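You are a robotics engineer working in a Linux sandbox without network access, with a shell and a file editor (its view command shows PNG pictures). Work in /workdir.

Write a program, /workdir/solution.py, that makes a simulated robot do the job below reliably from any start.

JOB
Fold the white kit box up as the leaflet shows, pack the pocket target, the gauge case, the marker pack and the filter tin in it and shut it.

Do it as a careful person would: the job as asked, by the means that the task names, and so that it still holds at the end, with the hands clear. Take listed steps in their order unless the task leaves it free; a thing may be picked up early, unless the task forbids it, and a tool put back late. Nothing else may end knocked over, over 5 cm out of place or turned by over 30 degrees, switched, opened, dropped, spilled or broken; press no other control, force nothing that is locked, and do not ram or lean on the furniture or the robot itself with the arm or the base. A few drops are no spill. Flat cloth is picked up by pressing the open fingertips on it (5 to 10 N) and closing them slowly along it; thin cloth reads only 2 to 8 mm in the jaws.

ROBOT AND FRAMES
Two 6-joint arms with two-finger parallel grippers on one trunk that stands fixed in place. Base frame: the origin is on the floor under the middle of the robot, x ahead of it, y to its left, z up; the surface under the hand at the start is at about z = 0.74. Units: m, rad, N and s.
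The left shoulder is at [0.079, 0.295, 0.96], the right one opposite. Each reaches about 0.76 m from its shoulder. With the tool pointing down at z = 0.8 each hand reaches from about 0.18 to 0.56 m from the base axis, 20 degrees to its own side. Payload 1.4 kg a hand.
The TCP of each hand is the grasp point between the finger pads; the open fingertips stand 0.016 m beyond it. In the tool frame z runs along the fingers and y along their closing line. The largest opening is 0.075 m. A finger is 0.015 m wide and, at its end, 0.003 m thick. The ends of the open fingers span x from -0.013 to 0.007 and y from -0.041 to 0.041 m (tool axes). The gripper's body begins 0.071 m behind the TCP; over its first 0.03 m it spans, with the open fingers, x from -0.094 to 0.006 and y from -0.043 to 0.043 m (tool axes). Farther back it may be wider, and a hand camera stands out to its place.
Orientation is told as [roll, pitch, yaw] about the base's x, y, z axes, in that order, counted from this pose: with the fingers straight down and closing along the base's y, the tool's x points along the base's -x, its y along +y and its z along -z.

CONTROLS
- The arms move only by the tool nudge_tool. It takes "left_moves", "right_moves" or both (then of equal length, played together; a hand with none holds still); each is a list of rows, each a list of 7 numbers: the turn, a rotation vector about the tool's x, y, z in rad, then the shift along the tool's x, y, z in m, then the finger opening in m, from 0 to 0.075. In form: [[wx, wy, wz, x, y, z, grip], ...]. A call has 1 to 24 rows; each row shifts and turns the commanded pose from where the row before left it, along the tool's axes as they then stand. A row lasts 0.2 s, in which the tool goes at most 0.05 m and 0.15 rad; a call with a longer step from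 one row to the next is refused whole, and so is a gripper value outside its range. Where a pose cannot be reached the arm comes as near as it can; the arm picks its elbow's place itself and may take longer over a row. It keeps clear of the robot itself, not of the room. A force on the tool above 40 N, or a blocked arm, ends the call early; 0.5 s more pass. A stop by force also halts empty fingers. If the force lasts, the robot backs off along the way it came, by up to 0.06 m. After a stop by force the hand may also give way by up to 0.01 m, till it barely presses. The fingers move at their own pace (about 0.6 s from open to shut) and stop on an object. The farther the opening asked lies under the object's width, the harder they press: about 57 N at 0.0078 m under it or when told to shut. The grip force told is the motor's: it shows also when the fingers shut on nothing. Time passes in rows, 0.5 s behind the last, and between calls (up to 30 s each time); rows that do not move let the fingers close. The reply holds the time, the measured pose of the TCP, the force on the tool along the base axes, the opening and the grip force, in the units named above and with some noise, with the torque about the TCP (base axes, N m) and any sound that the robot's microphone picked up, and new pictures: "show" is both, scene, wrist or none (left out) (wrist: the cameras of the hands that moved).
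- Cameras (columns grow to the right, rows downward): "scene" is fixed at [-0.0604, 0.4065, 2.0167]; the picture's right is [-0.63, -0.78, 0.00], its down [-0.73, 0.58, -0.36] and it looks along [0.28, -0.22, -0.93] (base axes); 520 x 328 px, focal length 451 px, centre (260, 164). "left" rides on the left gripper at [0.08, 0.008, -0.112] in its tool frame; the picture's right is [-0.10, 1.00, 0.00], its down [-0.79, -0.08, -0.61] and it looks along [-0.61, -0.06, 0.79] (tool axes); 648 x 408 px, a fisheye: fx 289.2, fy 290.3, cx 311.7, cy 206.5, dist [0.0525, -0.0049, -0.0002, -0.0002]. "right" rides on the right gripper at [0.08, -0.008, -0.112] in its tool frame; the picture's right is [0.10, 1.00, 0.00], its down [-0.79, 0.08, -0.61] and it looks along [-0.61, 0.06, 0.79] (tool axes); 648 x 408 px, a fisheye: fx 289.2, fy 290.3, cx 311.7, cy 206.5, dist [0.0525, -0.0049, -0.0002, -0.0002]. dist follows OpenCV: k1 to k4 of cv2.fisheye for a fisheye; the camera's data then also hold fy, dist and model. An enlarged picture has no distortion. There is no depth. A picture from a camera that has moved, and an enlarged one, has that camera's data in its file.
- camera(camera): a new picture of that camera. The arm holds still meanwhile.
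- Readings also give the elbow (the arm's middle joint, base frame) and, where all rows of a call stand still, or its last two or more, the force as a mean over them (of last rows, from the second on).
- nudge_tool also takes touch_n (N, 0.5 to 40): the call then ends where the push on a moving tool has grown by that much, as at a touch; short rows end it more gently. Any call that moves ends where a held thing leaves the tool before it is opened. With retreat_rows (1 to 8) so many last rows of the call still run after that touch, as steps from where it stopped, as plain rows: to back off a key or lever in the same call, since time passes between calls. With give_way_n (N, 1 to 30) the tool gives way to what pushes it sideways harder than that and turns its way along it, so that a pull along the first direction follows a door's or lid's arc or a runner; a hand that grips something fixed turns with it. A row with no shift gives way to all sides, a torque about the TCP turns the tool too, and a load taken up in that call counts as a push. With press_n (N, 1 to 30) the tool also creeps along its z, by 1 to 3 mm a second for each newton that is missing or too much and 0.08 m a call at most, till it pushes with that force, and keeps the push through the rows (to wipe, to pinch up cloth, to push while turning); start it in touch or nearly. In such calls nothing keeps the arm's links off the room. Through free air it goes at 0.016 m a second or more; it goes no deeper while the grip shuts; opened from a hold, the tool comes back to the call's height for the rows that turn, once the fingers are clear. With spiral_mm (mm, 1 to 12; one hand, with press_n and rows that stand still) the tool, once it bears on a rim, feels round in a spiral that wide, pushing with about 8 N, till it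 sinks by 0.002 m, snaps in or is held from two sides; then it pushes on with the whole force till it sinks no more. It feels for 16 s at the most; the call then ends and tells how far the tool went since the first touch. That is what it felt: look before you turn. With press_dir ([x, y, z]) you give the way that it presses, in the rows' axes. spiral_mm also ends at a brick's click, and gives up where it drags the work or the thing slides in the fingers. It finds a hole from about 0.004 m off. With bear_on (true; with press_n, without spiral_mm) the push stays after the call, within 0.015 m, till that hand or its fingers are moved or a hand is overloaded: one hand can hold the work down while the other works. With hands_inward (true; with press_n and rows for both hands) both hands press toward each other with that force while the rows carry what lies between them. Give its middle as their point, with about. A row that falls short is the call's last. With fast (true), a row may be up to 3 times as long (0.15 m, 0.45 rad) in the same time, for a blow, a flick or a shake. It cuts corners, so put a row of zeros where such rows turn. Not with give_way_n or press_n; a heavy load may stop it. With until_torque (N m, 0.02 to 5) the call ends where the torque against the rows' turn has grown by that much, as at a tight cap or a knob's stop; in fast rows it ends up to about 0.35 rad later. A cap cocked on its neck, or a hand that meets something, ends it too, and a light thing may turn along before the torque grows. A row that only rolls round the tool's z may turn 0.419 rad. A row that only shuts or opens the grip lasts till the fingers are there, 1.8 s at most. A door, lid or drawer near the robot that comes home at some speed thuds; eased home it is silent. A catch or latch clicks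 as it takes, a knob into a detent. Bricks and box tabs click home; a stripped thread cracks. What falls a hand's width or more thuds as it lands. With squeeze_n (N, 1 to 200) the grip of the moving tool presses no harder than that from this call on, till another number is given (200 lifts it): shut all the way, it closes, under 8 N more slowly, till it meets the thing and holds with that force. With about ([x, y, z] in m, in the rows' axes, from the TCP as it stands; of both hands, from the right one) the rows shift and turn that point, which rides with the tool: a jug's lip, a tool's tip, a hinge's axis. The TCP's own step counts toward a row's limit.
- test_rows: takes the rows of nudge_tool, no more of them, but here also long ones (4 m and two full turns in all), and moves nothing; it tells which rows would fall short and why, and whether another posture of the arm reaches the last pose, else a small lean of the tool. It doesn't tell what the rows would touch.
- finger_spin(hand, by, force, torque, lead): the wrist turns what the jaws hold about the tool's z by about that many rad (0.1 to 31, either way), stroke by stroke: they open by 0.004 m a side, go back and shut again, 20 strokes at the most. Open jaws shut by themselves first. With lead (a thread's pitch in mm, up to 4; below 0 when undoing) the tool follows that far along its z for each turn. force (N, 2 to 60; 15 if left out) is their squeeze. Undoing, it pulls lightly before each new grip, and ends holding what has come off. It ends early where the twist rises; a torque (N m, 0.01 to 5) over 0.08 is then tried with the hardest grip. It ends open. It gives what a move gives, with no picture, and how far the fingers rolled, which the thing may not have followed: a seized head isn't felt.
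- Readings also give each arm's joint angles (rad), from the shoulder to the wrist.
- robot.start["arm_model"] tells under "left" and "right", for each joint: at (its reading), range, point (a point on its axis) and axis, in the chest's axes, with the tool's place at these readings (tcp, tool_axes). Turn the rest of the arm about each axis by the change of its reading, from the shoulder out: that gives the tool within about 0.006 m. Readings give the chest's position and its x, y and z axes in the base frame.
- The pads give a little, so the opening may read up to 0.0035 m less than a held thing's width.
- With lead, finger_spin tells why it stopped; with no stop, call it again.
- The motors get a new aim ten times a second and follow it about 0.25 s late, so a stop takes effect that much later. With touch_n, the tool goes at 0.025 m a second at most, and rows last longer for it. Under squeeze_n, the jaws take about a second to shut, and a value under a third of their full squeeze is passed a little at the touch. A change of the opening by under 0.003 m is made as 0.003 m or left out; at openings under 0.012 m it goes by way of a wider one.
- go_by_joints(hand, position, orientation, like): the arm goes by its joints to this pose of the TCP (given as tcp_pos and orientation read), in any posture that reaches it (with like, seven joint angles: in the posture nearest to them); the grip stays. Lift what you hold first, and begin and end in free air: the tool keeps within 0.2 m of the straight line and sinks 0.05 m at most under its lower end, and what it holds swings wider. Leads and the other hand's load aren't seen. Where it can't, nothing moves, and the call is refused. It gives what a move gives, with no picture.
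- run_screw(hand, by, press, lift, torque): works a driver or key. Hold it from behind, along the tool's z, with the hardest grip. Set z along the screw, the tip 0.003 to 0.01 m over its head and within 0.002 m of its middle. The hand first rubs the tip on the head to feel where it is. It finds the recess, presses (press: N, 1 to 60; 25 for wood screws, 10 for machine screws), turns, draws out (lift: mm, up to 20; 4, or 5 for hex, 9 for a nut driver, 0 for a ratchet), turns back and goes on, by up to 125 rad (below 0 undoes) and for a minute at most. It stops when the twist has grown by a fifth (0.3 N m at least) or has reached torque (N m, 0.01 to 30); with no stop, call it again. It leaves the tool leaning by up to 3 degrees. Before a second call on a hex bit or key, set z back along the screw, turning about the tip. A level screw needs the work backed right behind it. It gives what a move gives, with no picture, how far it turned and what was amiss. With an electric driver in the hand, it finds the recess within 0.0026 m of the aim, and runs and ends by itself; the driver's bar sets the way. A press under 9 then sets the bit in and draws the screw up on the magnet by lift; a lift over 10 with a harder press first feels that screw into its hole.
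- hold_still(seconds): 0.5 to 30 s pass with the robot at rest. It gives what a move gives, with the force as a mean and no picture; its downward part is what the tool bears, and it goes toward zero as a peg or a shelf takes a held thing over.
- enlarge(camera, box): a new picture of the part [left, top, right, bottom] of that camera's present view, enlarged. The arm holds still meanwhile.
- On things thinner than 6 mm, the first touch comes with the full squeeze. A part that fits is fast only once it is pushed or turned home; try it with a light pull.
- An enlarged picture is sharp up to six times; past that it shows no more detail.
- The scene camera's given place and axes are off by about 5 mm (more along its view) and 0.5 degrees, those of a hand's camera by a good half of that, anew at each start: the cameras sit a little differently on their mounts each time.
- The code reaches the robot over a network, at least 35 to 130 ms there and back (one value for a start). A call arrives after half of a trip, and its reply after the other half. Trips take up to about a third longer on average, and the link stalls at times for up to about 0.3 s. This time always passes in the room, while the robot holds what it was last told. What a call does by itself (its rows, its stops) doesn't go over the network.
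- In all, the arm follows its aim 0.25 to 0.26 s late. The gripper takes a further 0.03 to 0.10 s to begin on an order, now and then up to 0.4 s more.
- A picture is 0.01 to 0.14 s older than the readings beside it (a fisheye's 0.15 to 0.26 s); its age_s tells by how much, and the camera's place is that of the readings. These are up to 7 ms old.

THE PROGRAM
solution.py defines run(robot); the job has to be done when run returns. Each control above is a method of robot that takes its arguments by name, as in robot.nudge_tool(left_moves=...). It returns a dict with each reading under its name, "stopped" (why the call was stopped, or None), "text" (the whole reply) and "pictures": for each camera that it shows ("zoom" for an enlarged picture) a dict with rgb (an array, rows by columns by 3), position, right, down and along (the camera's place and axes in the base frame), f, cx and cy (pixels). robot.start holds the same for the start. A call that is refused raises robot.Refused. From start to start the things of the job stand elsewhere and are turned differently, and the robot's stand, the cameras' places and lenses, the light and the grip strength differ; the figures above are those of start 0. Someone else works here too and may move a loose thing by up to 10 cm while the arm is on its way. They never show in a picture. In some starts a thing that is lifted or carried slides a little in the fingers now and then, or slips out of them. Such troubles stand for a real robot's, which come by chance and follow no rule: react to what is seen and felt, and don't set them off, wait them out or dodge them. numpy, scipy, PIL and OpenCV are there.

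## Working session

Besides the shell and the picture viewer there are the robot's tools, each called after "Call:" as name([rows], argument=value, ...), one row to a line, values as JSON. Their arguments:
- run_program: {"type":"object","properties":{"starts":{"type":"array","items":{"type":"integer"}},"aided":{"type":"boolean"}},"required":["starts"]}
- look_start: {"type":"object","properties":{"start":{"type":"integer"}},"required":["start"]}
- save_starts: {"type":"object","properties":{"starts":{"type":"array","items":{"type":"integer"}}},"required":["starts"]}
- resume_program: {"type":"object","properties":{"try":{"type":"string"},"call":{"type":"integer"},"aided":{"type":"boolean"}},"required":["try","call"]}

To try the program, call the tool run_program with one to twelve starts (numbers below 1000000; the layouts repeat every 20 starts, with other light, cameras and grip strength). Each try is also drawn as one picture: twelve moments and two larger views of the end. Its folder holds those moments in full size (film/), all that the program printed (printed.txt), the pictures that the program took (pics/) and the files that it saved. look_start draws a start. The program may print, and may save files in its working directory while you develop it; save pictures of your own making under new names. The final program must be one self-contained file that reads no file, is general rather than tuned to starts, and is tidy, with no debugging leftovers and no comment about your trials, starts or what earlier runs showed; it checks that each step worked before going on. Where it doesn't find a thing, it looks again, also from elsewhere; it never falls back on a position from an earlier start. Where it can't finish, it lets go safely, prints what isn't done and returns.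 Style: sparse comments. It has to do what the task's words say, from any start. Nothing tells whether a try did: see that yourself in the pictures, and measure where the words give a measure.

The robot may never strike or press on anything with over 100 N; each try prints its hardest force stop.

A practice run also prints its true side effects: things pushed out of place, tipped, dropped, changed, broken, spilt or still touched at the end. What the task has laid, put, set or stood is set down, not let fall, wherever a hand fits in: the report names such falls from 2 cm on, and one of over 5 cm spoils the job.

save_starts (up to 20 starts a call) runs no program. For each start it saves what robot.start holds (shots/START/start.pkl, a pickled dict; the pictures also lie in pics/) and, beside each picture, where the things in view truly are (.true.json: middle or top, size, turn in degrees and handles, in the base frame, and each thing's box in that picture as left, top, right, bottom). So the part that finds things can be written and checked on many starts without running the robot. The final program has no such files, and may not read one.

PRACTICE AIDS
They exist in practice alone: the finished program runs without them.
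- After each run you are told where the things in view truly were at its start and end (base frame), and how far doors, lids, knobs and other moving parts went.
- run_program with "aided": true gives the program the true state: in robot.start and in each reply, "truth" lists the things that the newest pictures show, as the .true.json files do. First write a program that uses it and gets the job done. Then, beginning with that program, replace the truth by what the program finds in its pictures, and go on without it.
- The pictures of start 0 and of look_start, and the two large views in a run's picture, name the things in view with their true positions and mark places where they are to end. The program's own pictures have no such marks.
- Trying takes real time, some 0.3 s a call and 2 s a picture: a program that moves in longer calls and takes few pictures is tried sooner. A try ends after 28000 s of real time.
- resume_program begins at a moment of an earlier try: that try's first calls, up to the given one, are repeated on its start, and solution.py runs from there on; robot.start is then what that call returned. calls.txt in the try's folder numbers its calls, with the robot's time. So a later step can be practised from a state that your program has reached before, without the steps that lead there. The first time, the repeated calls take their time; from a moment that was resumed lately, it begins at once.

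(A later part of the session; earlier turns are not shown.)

```bash
cd /workdir/dev; ls; wc -l *.py; cat mk.py; cat job.py
```

```text
arm.py
base.py
dbg.py
dry.py
e1.py
e2.py
e3.py
fit006.pkl
head.py
job.py
kin.py
last.sh
lib.py
map.npy
mk.py
model.py
move.py
move_old.py
pin.py
py
sheet.py
show.py
t1.py
t10.py
t2.py
t3.py
t4.py
t5.py
t6.py
t7.py
t8.py
t9.py
track.py
txt.py
x1.py
x2.py
x3.py
x4.py
x5.py
x6.py
x7.py
x8.py
xl.py
y1.py
y2.py
y3.py
y4.py
y5.py
y6.py
y7.py
y8.py
y9.py
   54 arm.py
   18 base.py
   29 dbg.py
   23 dry.py
   28 e1.py
   39 e2.py
   55 e3.py
   36 head.py
  177 job.py
   31 kin.py
    3 lib.py
    5 mk.py
   70 model.py
  108 move.py
   78 move_old.py
    6 pin.py
   22 sheet.py
    8 show.py
   21 t1.py
    6 t10.py
   24 t2.py
   46 t3.py
   28 t4.py
   34 t5.py
   18 t6.py
   37 t7.py
   14 t8.py
   16 t9.py
   75 track.py
    8 txt.py
   14 x1.py
   22 x2.py
   18 x3.py
   21 x4.py
   17 x5.py
   23 x6.py
   21 x7.py
   27 x8.py
   22 xl.py
    9 y1.py
   20 y2.py
   34 y3.py
   12 y4.py
   31 y5.py
   10 y6.py
    9 y7.py
    8 y8.py
    6 y9.py
 1441 total
import sys,glob,base64
parts=['head','kin','model','track','arm','move','job','dbg','e3',sys.argv[1]]
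st=''
if len(sys.argv)>2: st=base64.b64encode(open(glob.glob(f'/workdir/runs/{sys.argv[2]}*/state_{sys.argv[3]}.pkl')[0],'rb').read()).decode()
open('/workdir/solution.py','w').write('\n'.join(open(f'/workdir/dev/{p}.py').read() for p in parts)+f'\nSTATE={st!r}\n')
def unit(v): return np.asarray(v,float)/np.linalg.norm(v)
def tool(z,cam):
    """Tool axes with the fingers along z and the camera's side toward cam."""
    z=unit(z); x=unit(cam-z*(z@cam))
    return np.array([x,np.cross(z,x),z]).T
class Crease:
    def __init__(s,o,ax,out,up): s.o,s.ax,s.out,s.up=o,ax,out,up
    def way(s,deg): return s.out*np.cos(np.radians(deg))+s.up*np.sin(np.radians(deg))
class Job(Mover):
    def RB(s): return rv([0,0,s.box[2]])
    def W(s,X,Y,Z=0.): return np.r_[s.box[:2],TABLE]+s.RB()@np.array([X,Y,Z])*MM
    def B(s,p): return s.RB().T@(p-np.r_[s.box[:2],TABLE])/MM
    def D(s,X,Y,Z=0.): return s.RB()@np.array([X,Y,Z],float)
    def crease(s,name,at):
        """The crease of a panel, seen from the point on it beside the flat blank's point `at`."""
        par,pt,ax,_=PANELS[name] if name!='roll' else ('front',(0,-139.),(-1,0),0); R,t=frames(s.ang)[par]; ax=np.r_[ax,0.]; pt=np.r_[pt,0.]
        o=pt+ax*((np.r_[at,0.]-pt)@ax); Rb=s.RB()
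        c=Crease(s.W(0,0,1.5)+Rb@(t+R@o*MM),Rb@R@ax,Rb@R@np.cross(UP,ax),Rb@R@UP); c.r=np.linalg.norm(np.r_[at,0.]-o)*MM
        return c
    def upright(s,h,pts,spin=0.,least=0.):
        """The steepest tool, leaning toward its own arm, that reaches all these points."""
        d=np.mean(pts,0)-s.arms[h].ch.pt[0]
        for tilt in np.arange(least,56,5.):
            R=rz(np.degrees(np.arctan2(d[1],d[0])))@ry(-tilt)@rz(spin)@R0
            if all(s.reach(h,p+.03*unit(d*[1,1,0])+UP*.03,R)[1]<.001 for p in pts): return R
        raise Fault(f'the {h} hand cannot reach {np.round(pts[0],3)}')
    def rise(s,h,z=.11):
        p,R=s.tip(h)[0],s.aim(h)[1]; a=s.arms[h]
        if a.grip<a.opening-.002: s.line(h,[(p,R,.075,a.push/2)],grip=.075,rest=2)
        if np.any(a.push): s.line(h,[(p,R,a.grip,UP*min(0,a.push[2])/2)])
        back=-R[:,2]/max(.5,-R[2,2])*max(0,TABLE+z-p[2])
        s.line(h,[(p+UP*.012,R),(p+back+UP*.012,R)],step=.03)
    def press(s,h,p,R,force):
        s.swing(h,p+UP*.09,R,grip=0)
        p=p+UP*.006*np.hypot(*R[:2,2])
        s.line(h,[(p+UP*.004,R),(p,R,0,-UP*3),(p,R,0,force)],step=.015)
    def park(s,h):
        s.swing(h,np.r_[.28,-.25,.92] if h=='right' else np.r_[.3,.46,.92],R0)
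    def lever(s,h,name,at,cam,last=38.,inset=.009,slide=0.,squeeze=11.,press=13.,assist=7.,n=7,parts=1):
        """Stand one fingertip inside a crease, push the other against the flap's edge and tip the hand over."""
        c=s.crease(name,at); a=s.arms[h]; first=max(0.,s.ang.get(name,0.)); inset=min(inset,.069-c.r)
        edge=lambda t:c.o+c.r*c.way(t)-HALF*c.way(t+90)
        low=-np.degrees(2*HALF/(c.r+inset)); e=(edge(first)-(c.o-c.out*inset+UP*HALF))@c.way(90+low)
        def pose(f,more,V,P=0.,dz=0.):
            t=first+f*(last-first); A=c.o-c.out*(inset-f*slide)+UP*HALF; E=edge(t)-A; L=np.linalg.norm(E)
            phi=np.degrees(np.arctan2(E@UP,E@c.out)-np.arcsin(e/L)); d=np.sqrt(L*L-e*e)
            mid=A+c.way(phi)*(d+max(0,more))/2+UP*dz; F=-UP*V-c.out*P
            M=np.cross(A-mid,F)*min(1,.8+f*2)+c.ax*.3*min(1,(t-first)/19)
            return mid,tool(-c.way(phi+90),cam),float(np.clip(d+more,0,.075)),np.r_[F,M]
        s.swing(h,*pose(0,0,0,dz=.07)[:2],grip=pose(0,.006,0)[2])
        s.line(h,[pose(0,.006,0,dz=.004)],rest=1,squeeze_n=squeeze)
        s.line(h,[pose(0,.006,2)]*2+[pose(0,.006,press)],rest=1)
        s.line(h,[pose(0,.006,press,assist)],rest=1)
        p,R,g,F=pose(0,0,press,assist); s.line(h,[(p,R,0.,F)],grip=0,rest=4); o0=a.opening; f0=s.last[h+'_grasp_force']
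        if slide: inset+=float(np.clip(o0+.001-g,-.012,.004)); a.grip=pose(0,-.002,0)[2]
        for fs in np.array_split(np.linspace(0,1,n+1)[1:],parts):
            s.line(h,[pose(f,-.003 if slide else -1,press,assist*(1-.2*f)) for f in fs],turn=.13,**({'squeeze_n':200} if slide else {}))
            say('lever',name,first,'open',o0/MM,g/MM,a.opening/MM,pose(fs[-1],0,0)[2]/MM,'grip',f0,s.last[h+'_grasp_force'],a.force,ang(s))
        p,R,g,F=pose(1,0,press/2)
        s.line(h,[(p,R,a.grip,F),(p,R,.075,-UP*2)],rest=1,squeeze_n=200)
        s.line(h,[(p-R[:,2]*.02+UP*.01,R),(p+UP*.07,tool(-UP,cam))],step=.03)
    def erect(s,h,name,at,cam,depth=.016,tilt=25.):
        """Close the fingers over a half-raised flap, rising with its edge till it stands between them."""
        c=s.crease(name,at); a=s.arms[h]; first=min(80,s.ang[name])
        edge=lambda deg:c.o+c.r*c.way(deg)-HALF*c.way(deg+90)
        top=90-s.most(h,lambda t:(edge(first)+c.way(85-t)*.05,tool(-c.way(85-t),cam)),0,min(tilt,max(0,55-first)))
        e0=min(depth,((edge(first)-c.o)@UP-.0035*np.cos(np.radians(top)))/np.sin(np.radians(top)))
        def pose(deg,hand,more=0.,V=3.,off=0.,dz=0.):
            t=np.radians(hand-deg); z=-c.way(hand); y=c.way(hand-90); f=min(1,(deg-first)/30)
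            e=e0+f*(depth-e0); d=e*np.tan(t)+.003/np.cos(t); g=float(np.clip(d+more,0,.075))
            return edge(deg)+z*(e-dz)+c.out*off-y*max(g,d)/2,tool(z,cam),g,np.r_[-UP*V,c.ax*.3*min(1,(deg-first)/max(20,first))]
        w=pose(first,top,.02,0,.008,.06); s.swing(h,*w[:2],grip=w[2])
        s.line(h,[pose(first,top,.02,0,.008,.002)],rest=1,squeeze_n=200); stf(s,h,f'at {top}')
        s.line(h,[pose(first,top,.01,2,.003),pose(first,top,-.003,3),pose(first+3,top,-.006,3)],rest=3,loose=True); stf(s,h,f'in {a.opening:.4f} {s.last[h+"_grasp_force"]}')
        s.line(h,[pose(t,top,-.007) for t in np.linspace(first+3,top,9)[1:]]+[pose(t,t,-.004) for t in np.linspace(top,90,4)[1:]],rest=2,loose=True); stf(s,h,f'up {a.opening:.4f}')
        return c,(s.tip(h)[0]-c.o)@UP
    def most(s,h,pose,lo,hi):
        """The largest value up to hi at which pose(value) is in reach."""
        return next((t for t in np.arange(hi,lo,-3.) if s.reach(h,*pose(t)[:2])[1]<.0005),lo)
    def take(s,h,name,at,cam):
        c,r=s.erect(h,name,at,cam,.014); d=(s.tip(h)[0]-c.o)@c.out
        s.box[:2]+=c.out[:2]*d; s.ang[name]=90.
        return max(r,c.r-.017)
    def slide(s,h,to):
        p,R=s.aim(h); b=np.r_[s.box[:2],TABLE]; b1=np.r_[to[:2],TABLE]; turn=(to[2]-s.box[2]+np.pi)%(2*np.pi)-np.pi
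        Q=lambda f:rv(UP*turn*f); M=s.arms[h].push[3:]*.7
        s.line(h,[(b+f*(b1-b)+Q(f)@(p-b),Q(f)@R,0.,np.r_[0,0,0,Q(f)@M]) for f in np.linspace(0,1,9)[1:]],step=.02,turn=.07,rest=1)
        s.box=np.array(to,float)
    def let_go(s,h):
        p,R=s.aim(h); s.line(h,[(p,R,.05)],grip=.05,rest=1); s.line(h,[(p+UP*.05,R)]); stf(s,h,'off')
    def overfold(s,h,name,at,cam,r,last):
        c=s.crease(name,at)
        P=lambda deg,M=.3:(c.o+c.way(deg)*r,tool(-c.way(deg),cam),0.,np.r_[-UP*3,c.ax*M])
        last=s.most(h,lambda t:P(t+6),90,last)
        s.line(h,[P(t) for t in np.linspace(90,last,7)[1:]],step=.006,turn=.1,rest=3); stf(s,h,f'turned {r:.4f} {last}')
        s.line(h,[P(t,.3*(t-80)/(last-80)) for t in np.linspace(last,90,5)[1:]],turn=.13)
    def ear(s,h,name,last=150.,far=.039,depth=.014,wait=0,reps=1):
        """Take an ear by its faces and swing it in about its crease."""
        sg=1 if name[-1]=='R' else -1; end=-1 if name[0]=='f' else 1; side='side'+name[-1]; a=s.arms[h]
        turn=sg*end; corner=s.W(sg*91.5,end*83.2,1.5); first=s.ang.get(name,0.)
        def pose(deg,wall,grip,M=0.,dz=0.):
            lean=lambda t:rv(s.D(0,-sg)*np.radians(t-90))@rz(turn*deg); Q=lean(wall); R=lean(stand)@tool(-UP,s.D(0,-turn))
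            top=corner+Q@(s.D(0,end)*far+UP*.0456); foot=top-Q@UP*depth/np.sin(np.radians(wall+90-stand))
            mid=(top+R[:,2]*depth+foot)/2
            return mid-R[:,2]*dz,R,grip,np.r_[0,0,0,UP*turn*M]
        wall=min(86,s.ang[side])
        for stand in np.linspace(wall,90,8):
            if s.reach(h,*pose(first,wall,0,dz=.06)[:2])[1]<.0005: break
        s.swing(h,*pose(first,wall,0,dz=.06)[:2],grip=.04)
        s.line(h,[pose(first,wall,.04)],rest=1); stf(s,h,'at')
        s.line(h,[pose(first,wall,.02),pose(first,(wall+stand)/2,.008),pose(first,stand,0.,dz=.001)],rest=2); stf(s,h,f'in {a.opening:.4f} {bx(s)}')
        s.line(h,[pose(t,stand,0.,.08,.001) for t in np.linspace(first,last,16)[1:]],turn=.14,rest=3); stf(s,h,f'turned {bx(s)}')
        for k in range(wait): s.call('hold_still',seconds=30)
        for k in range(reps-1):
            s.line(h,[pose(t,stand,0.,dz=.001) for t in np.linspace(last,last*.55,6)[1:]]+[pose(t,stand,0.,.08,.001) for t in np.linspace(last*.55,last,6)[1:]],turn=.14,rest=2)
        s.line(h,[pose(t,stand,0.,dz=.001) for t in np.linspace(last,last*.55,6)[1:]],turn=.14)
        p,R=s.aim(h); s.line(h,[(p,R,.03)],grip=.03,rest=1); s.line(h,[(p-R[:,2]*.05,R)]); stf(s,h,f'off {bx(s)}')
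    def hold(s,h,X,Y,force=9.,spin=0.):
        p=s.W(X,Y,3); R=s.upright(h,[p],spin,least=25); s.press(h,p,R,-UP*force)
    def on(s,name,X,Y,Z=0.,**ang):
        """A point of a panel and the panel's axes, at these crease angles."""
        R,t=frames({**s.ang,**ang})[name]
        return s.W(0,0,1.5)+s.RB()@(t+R@np.array([X,Y,Z])*MM),s.RB()@R
    def raise_front(s,h,X=15.):
        cam=s.D(1,0); c,r=s.erect(h,'roll',(X,-187.1),cam,.014); Y=-139-max(r,c.r-.017)/MM; ax=s.D(-1,0)
        def pose(f,total,H,V,M):
            p,R=s.on('inner',X,Y,front=f,top=(total-f)/2,inner=(total-f)/2)
            return p,tool(R[:,1],cam),0.,np.r_[s.D(0,H,-V),ax*M]
        for w in ((0,100,5,2,.35),(15,115,7,2,.35),(35,132,7,2,.3),(60,145,6,2,.1),(88,146,6,2,0)):
            s.line(h,[pose(*w)],step=.006,rest=8*(w[0]>80)); stf(s,h,f'front {w[0]} {bx(s)}')
        s.line(h,[pose(70,125,3,1,0),pose(50,95,0,0,0)],step=.008); s.let_go(h)
    def roll_in(s,h,X=0.,r=38.):
        """Push the inner wall over and down with one fingertip, then clamp the double wall."""
        cam=s.D(1,0); a=s.arms[h]; f0,i0=s.ang['front'],s.ang['roll']
        def pose(f,total,tilt,grip,H,V,gap=0.):
            top=np.interp(total,(50,130,180),(0,15,90)); p,_=s.on('inner',X,-141.5-r,-3.5-gap,front=f,top=top,inner=total-top)
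            z=s.D(0,np.sin(np.radians(tilt)),-np.cos(np.radians(tilt))); y=s.D(0,np.cos(np.radians(tilt)),np.sin(np.radians(tilt)))
            F=s.D(0,H,-V)
            return p-y*grip/2,tool(z,cam),grip,np.r_[F,np.cross(y*grip/2,F)]
        p,R,g,_=pose(f0,i0,20,.05,0,0,10); s.swing(h,p+UP*.04,R,grip=g)
        s.line(h,[(p,R)],rest=1); stf(s,h,'at')
        for w in ((f0+8,i0+8,20,.05,1.5,1),(70,i0+12,20,.05,2,3),(86,i0+22,20,.05,1,6),(88,90,15,.05,-1,9),(88,110,10,.05,-2.5,11),(88,130,5,.045,-4,11),(88,145,0,.04,-5,9)):
            s.line(h,[pose(*w)],step=.006,rest=1); stf(s,h,f'roll {w[:2]}',(0,1,0))
        R=tool(-UP,cam); s.save('down')
        for g,Z,V in ((.03,26,8),(.022,25,6),(.014,24,6),(0.,23,6),(0.,23,15)):
            s.line(h,[(s.W(X,-83.2,Z),R,g,-UP*V)],step=.003,rest=3,loose=True); stf(s,h,f'clamp {a.opening:.4f} {s.last[h+"_grasp_force"]} {"click" in s.last["text"]} {bx(s)}')
    def flatten(s,h,name,at,cam,r,turn=122.,last=152.,heavy=20.,parts=1):
        """Turn the pinched flap over by the wrist, then roll onto the outer fingertip and press it down."""
        c=s.crease(name,at); a=s.arms[h]; e=c.r-r
        def pose(deg,hand,F=ZERO[:3],M=0.,more=-.01):
            t=np.radians(deg-hand); d=e*np.sin(t)+.003*np.cos(t); y=-c.way(hand+90)*d/2
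            return c.o+r*c.way(deg)-HALF*c.way(deg+90)-y,tool(-c.way(hand),cam),max(0,d+more),np.r_[F,c.ax*M+np.cross(y,F)]
        turn=s.most(h,lambda t:pose(t+5,t+5),100,turn)
        push=lambda deg,N:c.way(deg+90)*N-c.way(deg)*N*np.interp(deg,(115,150),(.6,.4))
        s.line(h,[pose(t,t,push(t,8*f),.3*(1-f)) for f in np.linspace(0,1,5)[1:] for t in [90+f*(turn-90)]],step=.006,rest=1); stf(s,h,f'turned {r:.4f} {turn} {bx(s)}')
        way=lambda f:pose(turn+(last-turn)*min(1,f*1.4),turn+(100-turn)*f**1.5,push(turn+(last-turn)*min(1,f*1.4),9+(heavy-9)*f*f),0,-.003+.012*f)
        for fs in np.array_split(np.linspace(0,1,9)[1:],parts):
            s.line(h,[way(f) for f in fs],step=.005,rest=2); stf(s,h,f'flat {fs[-1]:.2f} {a.opening:.4f} {s.last[h+"_grasp_force"]} {bx(s)}')
        s.call('hold_still',seconds=8); stf(s,h,'held')
        s.line(h,[pose(t,95,push(t,N),0,m) for t,N,m in ((last-10,8,.01),(120,3,.02),(95,0,.03))],step=.008)
        p,R=s.aim(h); s.line(h,[(p+UP*.04,R)]); stf(s,h,'off')
    def crush(s,h,name,at,cam,loads=(20,26,30,30,30)):
        """Set the fingertips on a standing flap's edge, draw it over and press it down."""
        c=s.crease(name,at); R=tool(-UP,cam); a=s.arms[h]; first=s.ang[name]
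        def pose(deg,V,dz=0.,k=1.):
            t=np.radians(deg); E=c.o+c.r*c.way(deg)+UP*(HALF*abs(np.cos(t))+dz)+c.out*.001*np.clip((deg-90)/60,0,1)
            M=min(.3,.005*(deg-first))*k; H=np.clip((M+V*c.r*np.cos(t))/(c.r*np.sin(t)),0,.6*V)
            return E,R,0.,-UP*V-c.out*H
        s.swing(h,*pose(first,0,.04)[:2],grip=0.)
        s.line(h,[pose(first,0,.004)],rest=1); stf(s,h,'at')
        s.line(h,[pose(first,2),pose(first+3,5)],rest=1); stf(s,h,'on')
        s.line(h,[pose(t,np.interp(t,(90,120,140),(6,8,12))) for t in np.linspace(first+3,140,9)[1:]],step=.005,rest=2); stf(s,h,f'over {bx(s)}')
        for V in loads:
            deg=np.degrees(np.arctan2((s.tip(h)[0]-c.o)@UP-HALF,0)) if 0 else 180-np.degrees(np.arcsin(((s.tip(h)[0]-c.o)@UP-.0013)/c.r))
            s.line(h,[pose(deg+1,V)],step=.005,rest=10); stf(s,h,f'V {V} {deg:.0f} {a.force}')
        s.line(h,[pose(t,V,k=k) for t,V,k in ((deg,12,1),(140,7,.7),(120,5,.4),(100,3,.1),(92,0,0))],step=.006)
        p,R=s.aim(h); s.line(h,[(p+UP*.04,R)]); stf(s,h,f'off {bx(s)}')
```

```bash
cd /workdir/dev; cat head.py kin.py model.py move.py
```

```text
import re
import numpy as np
import cv2
from scipy.ndimage import map_coordinates
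from scipy.optimize import least_squares
from scipy.spatial.transform import Rotation as Rot

R0 = np.diag([-1., 1, -1])
TABLE = 0.74
UP = np.array([0., 0, 1])


def rv(v):
    return Rot.from_rotvec(np.asarray(v, float)).as_matrix()


def vr(R):
    return Rot.from_matrix(R).as_rotvec()


def rx(deg):
    return rv([np.radians(deg), 0, 0])


def ry(deg):
    return rv([0, np.radians(deg), 0])


def rz(deg):
    return rv([0, 0, np.radians(deg)])


def read_pose(r, h):
    return np.array(r[h + '_tcp_pos'], float), Rot.from_euler('xyz', r[h + '_orientation']).as_matrix() @ R0


def skew(a): return np.array([[0,-a[2],a[1]],[a[2],0,-a[0]],[-a[1],a[0],0]])
J6=[0,1,3,4,5,6]
class Chain:
    def __init__(s,start,h):
        m=start['arm_model'][h]
        C=np.array(start['chest axes'],float).T; o=np.array(start['chest position'],float)
        s.q0=np.array(m['at'])[J6]; s.lo,s.hi=np.array(m['range'])[J6].T
        s.pt=np.array(m['point'])[J6]@C.T+o
        a=np.array(m['axis'])[J6]@C.T; s.ax=a/np.linalg.norm(a,axis=1)[:,None]
        s.p=C@np.array(m['tcp'])+o
        s.R=Rot.from_matrix(C@np.array(m['tool_axes']).T).as_matrix()
        s.K=[skew(a) for a in s.ax]; s.K2=[k@k for k in s.K]
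    def fk(s,q):
        R=np.eye(3);t=np.zeros(3);P=[];A=[]
        for i in range(6):
            P.append(R@s.pt[i]+t);A.append(R@s.ax[i])
            d=q[i]-s.q0[i]; Q=np.eye(3)+np.sin(d)*s.K[i]+(1-np.cos(d))*s.K2[i]
            t=t+R@(s.pt[i]-Q@s.pt[i]);R=R@Q
        return R@s.p+t,R@s.R,np.array(P),np.array(A)
    def jac(s,q):
        p,R,P,A=s.fk(q)
        return p,R,np.vstack([np.cross(A,p-P).T,A.T])
    def ik(s,p,R,q,n=40,free=False):
        q=np.array(q,float)
        for _ in range(n):
            pc,Rc,J=s.jac(q)
            e=np.r_[p-pc,0.2*vr(R@Rc.T)]; J[3:]*=0.2
            if e@e<1e-9:break
            d=J.T@np.linalg.solve(J@J.T+1e-4*np.eye(6),e)
            q=np.clip(q+d*min(1,0.4/np.abs(d).max()),s.lo-0.3*free,s.hi+0.3*free)
        return q,float(np.linalg.norm(e))
MM=0.001
HALF=1.5*MM
def _both(pts): return list(pts)+[(-x,y) for x,y in pts[::-1]]
def _panels():
    # name: parent, point on the crease, its axis, outline of the flat panel (mm)
    P={'base':(None,None,None,_both([(91.5,-86.5),(91.5,86.5)]))}
    P['front']=('base',(0,-86.5),(-1,0),_both([(92.5,-134.7),(92.5,-94),(91.2,-86.5)]))
    P['top']=('front',(0,-134.7),(-1,0),_both([(88.7,-141.5),(88.7,-134.7)]))
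    P['inner']=('top',(0,-141.5),(-1,0),_both([(32,-187.1),(34.5,-190.1),(65.5,-190.1),(68,-187.1),(85.7,-187.1),(88.7,-141.5)]))
    P['back']=('base',(0,86.5),(1,0),_both([(91.1,86.5),(91.1,134.7)]))
    P['lid']=('back',(0,134.7),(1,0),_both([(87.3,134.7),(87.3,297.5)]))
    P['flap']=('lid',(0,297.7),(1,0),_both([(81.6,297.5),(70.3,335.8)]))
    for n,s in (('R',1),('L',-1)):
        m=lambda pts:[(s*x,y) for x,y in pts][::s]
        P['side'+n]=('base',(s*91.5,0),(0,-s),m([(91.5,-83.2),(139,-83.2),(139,83.2),(91.5,83.2)]))
        P['fear'+n]=('side'+n,(0,-83.2),(-1,0),m([(94,-142.9),(127.2,-142.9),(137.1,-122.8),(137.1,-83.2),(94,-83.2)]))
        P['bear'+n]=('side'+n,(0,83.2),(1,0),m([(93.8,83.2),(137.1,83.2),(137.1,118.3),(127,138.4),(93.8,138.4)]))
        P['wing'+n]=('lid',(s*87,0),(0,-s),m([(87.3,140),(95,141.8),(105.4,149.6),(116.7,164.8),(126.4,183.8),(126.4,274),(87.3,290)]))
    return P
PANELS=_panels()
NAMES=list(PANELS)
POLY={n:np.array(p[3])*MM for n,p in PANELS.items()}
SLOTS=[np.array([(a,-77.5),(b,-77.5),(b,-81.5),(a,-81.5)])*MM for a,b in ((32,68),(-68,-32))]
def frames(ang):
    F={}
    for n,(par,pt,ax,_) in PANELS.items():
        if par is None:
            F[n]=(np.eye(3),np.zeros(3)); continue
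        K=skew([ax[0],ax[1],0]); a=np.radians(ang.get(n,0.))
        Q=np.eye(3)+np.sin(a)*K+(1-np.cos(a))*K@K
        o=np.array([pt[0],pt[1],0])*MM; R,t=F[par]
        F[n]=(R@Q,t+R@(o-Q@o))
    return F
def inside(poly,xy):
    a=poly;b=np.roll(poly,-1,0);x=xy[:,:1];y=xy[:,1:2]
    dy=b[:,1]-a[:,1]
    hit=((a[:,1]>y)!=(b[:,1]>y))&(x<a[:,0]+(y-a[:,1])*(b[:,0]-a[:,0])/np.where(dy==0,1,dy))
    return hit.sum(1)%2==1
def _edge_samples(step=4*MM):
    out=[]
    for k,n in enumerate(NAMES):
        for poly in [POLY[n]]+(SLOTS if n=='base' else []):
            for a,b in zip(poly,np.roll(poly,-1,0)):
                L=np.linalg.norm(b-a); t=(b-a)/L; m=max(1,int(L/step))
                if L<3.5*MM: continue
                for f in (np.arange(m)+.5)/m:
                    p=a+f*(b-a); o=(p+0.3*MM*np.array([t[1],-t[0]]))[None]
                    j=[i for i,q in enumerate(NAMES) if q!=n and inside(POLY[q],o)[0]]
                    out.append((k,*p,*t,j[0] if j else -1))
    return np.array(out)
EDGES=_edge_samples()
def project(c,P):
    x,y,z=P[...,0],P[...,1],P[...,2]
    if c.get('model')!='fisheye':
        z=np.maximum(z,1e-3)
        return np.stack([c['cx']-.5+c['f']*x/z,c['cy']-.5+c['f']*y/z],-1)
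    r=np.hypot(x,y)+1e-12; t=np.minimum(np.arctan2(r,z),1.7); k=c['dist']; t2=t*t
    s=t*(1+t2*(k[0]+t2*(k[1]+t2*(k[2]+t2*k[3]))))/r
    return np.stack([c['cx']+c['f']*x*s,c['cy']+c['fy']*y*s],-1)
def rays(c,uv):
    uv=np.asarray(uv,float)
    if c.get('model')!='fisheye':
        d=np.stack([(uv[...,0]+.5-c['cx'])/c['f'],(uv[...,1]+.5-c['cy'])/c['f'],np.ones(uv.shape[:-1])],-1)
        return d/np.linalg.norm(d,axis=-1,keepdims=True)
    x=(uv[...,0]-c['cx'])/c['f'];y=(uv[...,1]-c['cy'])/c['fy'];r=np.hypot(x,y)+1e-12;t=r.copy();k=c['dist']
    for _ in range(8):
        t2=t*t;t=r/(1+t2*(k[0]+t2*(k[1]+t2*(k[2]+t2*k[3]))))
    return np.stack([np.sin(t)*x/r,np.sin(t)*y/r,np.cos(t)],-1)
def cam_pose(c):
    return np.array(c['position'],float),Rot.from_matrix(np.array([c['right'],c['down'],c['along']]).T).as_matrix()
TIP=np.array([0,0,0.0143])
KP=np.array([80.,80,80,10,10,10])
ZERO=np.zeros(6)
def wrench(F): return np.r_[F,ZERO][:6]
class Fault(Exception):
    pass
def between(a,b,f):
    return a[0]+f*(b[0]-a[0]),rv(f*vr(b[1]@a[1].T))@a[1]
class Mover:
    def __init__(s,robot):
        s.robot=robot; s.arms={h:Arm(robot.start,h) for h in ('left','right')}
        for a in s.arms.values(): s.rebase(a)
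    def rebase(s,a):
        a.goal=a.q.copy(); a.qc=a.q.copy(); a.lead=np.zeros(6); a.push=ZERO
    def call(s,name,**k):
        r=getattr(s.robot,name)(**k)
        for a in s.arms.values(): a.read(r)
        s.last=r
        return r
    def aim(s,h):
        p,R=s.arms[h].true(s.arms[h].goal,way=0.)
        return p+R@TIP,R
    def tip(s,h):
        p,R=s.arms[h].true()
        return p+R@TIP,R
    def joints(s,h,poses,q=None):
        a=s.arms[h]; out=[]; q=a.q if q is None else q; worst=0
        for p,R in poses:
            q,e=a.solve(p-R@TIP,R,q); out.append(q); worst=max(worst,e)
        return out,worst
    def lag(s,a,q):
        load=np.abs(a.load(q)[:2]+[7.5,4.5])
        return np.r_[.0039,.0031+.00138*load[0],.0031+.00125*load[1],.0105,.009,.0075]
    def command(s,a,plan):
        """The commands that put the joints on a plan, ahead of their friction and give."""
        out=[]; q0=a.goal; lead=a.lead
        for q,g,F in plan:
            lead=np.clip(lead+(q-q0)/0.0007,-1,1); q0=q
            p,R,P,A=a.ch.fk(q)
            give=(np.cross(A,p+R@TIP-P)@F[:3]+A@F[3:])/KP
            give*=min(1,.1/max(np.linalg.norm(give@np.cross(A,p-P)),1e-9))
            out.append((np.clip(q+lead*s.lag(a,q)+give,a.ch.lo+.005,a.ch.hi-.005),q,lead,F,g))
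        return out
    def play(s,plans,loose=False,**opt):
        """Run rows {hand: [(joints, grip, push)]}; with loose, go on where the fingers lose their hold."""
        n=max(len(v) for v in plans.values()); i=0
        cmds={h:s.command(s.arms[h],v+v[-1:]*(n-len(v))) for h,v in plans.items()}
        while i<n:
            for h,a in s.arms.items():
                if h not in cmds and getattr(a,'lost',False) and np.any(a.push): cmds[h]=[(a.qc,a.goal,a.lead,a.push,a.grip)]*n
            rows={h:[] for h in cmds}; ends={}
            for h in cmds:
                a=s.arms[h]; p0,Ra=a.cmd
                for qc,*_,g in cmds[h][i:i+24]:
                    p,R=a.ch.fk(qc)[:2]; w=vr(Ra.T@R); d=Ra.T@(p-p0)
                    k=min(1,.148/max(np.linalg.norm(w),1e-9),.049/max(np.linalg.norm(d),1e-9))
                    p0,Ra=p0+Ra@d*k,Ra@rv(w*k); rows[h].append([float(v) for v in (*w*k,*d*k,g)])
                ends[h]=p0,Ra
            r=s.call('nudge_tool',**{h+'_moves':rows[h] for h in rows},**(opt if i+24>=n else {k:v for k,v in opt.items() if k!='show'}))
            why=r['stopped'] or next((t for t in r['text'].split('\n') if 'out of reach' in t),None)
            for h in rows:
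                a=s.arms[h]; a.cmd=ends[h]; a.qc,a.goal,a.lead,a.push,a.grip=cmds[h][i:i+24][-1]
                if why and h in plans: s.rebase(a)
            for h,a in s.arms.items():
                if r['stopped'] or why and h in plans: a.cmd=read_pose(r,h); a.lost=True
            if not why: i+=24
            elif loose and 'left the tool' in why: i+=max(1,int(re.search(r'row (\d+)',why)[1])-1); say('   loose',i,n)
            else: raise Fault(why)
    def plan(s,h,pts,step=0.02,turn=0.1,grip=None,push=None,rest=0):
        """Rows along straight lines of the fingertips through pts: (p, R[, grip[, push]])."""
        a=s.arms[h]; cur=s.aim(h); g0=a.grip if grip is None else grip; F0=a.push; poses=[]; more=[]
        for w in pts:
            g=w[2] if len(w)>2 else g0; F=wrench(w[3] if len(w)>3 else ZERO if push is None else push)
            n=int(max(np.linalg.norm(w[0]-cur[0])/step,np.linalg.norm(vr(w[1]@cur[1].T))/turn,np.linalg.norm((F-F0)[:3])/5)-1e-6)+1
            for f in np.arange(1,n+1)/n:
                poses.append(between(cur,w,f)); more.append((g0+f*(g-g0),F0+f*(F-F0)))
            cur=w; g0=g; F0=F
        qs,e=s.joints(h,poses,a.goal)
        if e>0.002: raise Fault(f'the {h} hand cannot reach {np.round(pts[-1][0],3)} ({e:.3f})')
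        rows=[(q,*m) for q,m in zip(qs,more)]
        return rows+rows[-1:]*rest
    def line(s,h,pts,step=0.02,turn=0.1,grip=None,push=None,rest=0,**opt):
        return s.play({h:s.plan(h,pts,step,turn,grip,push,rest)},**opt)
    def swing(s,h,p,R,grip=None,rest=0,**opt):
        """Go by the joints through free air."""
        a=s.arms[h]; q0=a.goal
        if getattr(a,'lost',False): s.resync(h)
        q1,e=s.reach(h,p,R)
        if e>0.002: raise Fault(f'the {h} hand cannot reach {np.round(p,3)} ({e:.3f})')
        path=[a.ch.fk(q0+f*(q1-q0))[:2] for f in np.linspace(0,1,9)]
        n=int(8*max(max(np.linalg.norm(u[0]-v[0])/0.04,np.linalg.norm(vr(u[1]@v[1].T))/0.135) for u,v in zip(path,path[1:])))+1
        rows=[(q0+f*(q1-q0),a.grip if grip is None else grip,ZERO) for f in np.arange(1,n+1)/n]
        s.play({h:rows+rows[-1:]*rest},**opt)
    def resync(s,h):
        """After a stop, give the arm a known commanded pose again."""
        a=s.arms[h]; p,R=a.cmd; before=a.q
        s.call('go_by_joints',hand=h,position=p.tolist(),orientation=Rot.from_matrix(R@R0).as_euler('xyz').tolist()); a.lost=False
        say('resync',h,(a.ch.fk(a.q)[0]-a.ch.fk(before)[0])/MM,(a.ch.fk(a.q)[0]-a.ch.fk(a.goal)[0])/MM)
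    def reach(s,h,p,R):
        a=s.arms[h]; d=p-a.ch.pt[0]; az=np.arctan2(d[1],d[0])
        roll=np.arctan2(-R[1,0]+R[0,1]*-1,-R[0,0]+R[1,1])-az; roll=(roll+np.pi)%(2*np.pi)-np.pi
        q=np.array([az*a.ch.ax[0,2],.6,1.7,.7,1.57,np.clip(roll*(1 if h=='left' else -1),-2,2)])
        return a.solve(p-R@TIP,R,q)
    def felt(s,h):
        """The push of the tip, from how far the joints stand off their command."""
        a=s.arms[h]; p,R,P,A=a.ch.fk(a.q); lag=s.lag(a,a.q)
        J=np.cross(A,p+R@TIP-P)/(KP*lag)[:,None]
        return np.linalg.lstsq(J,(a.qc-a.q)/lag-a.lead,rcond=None)[0]
```

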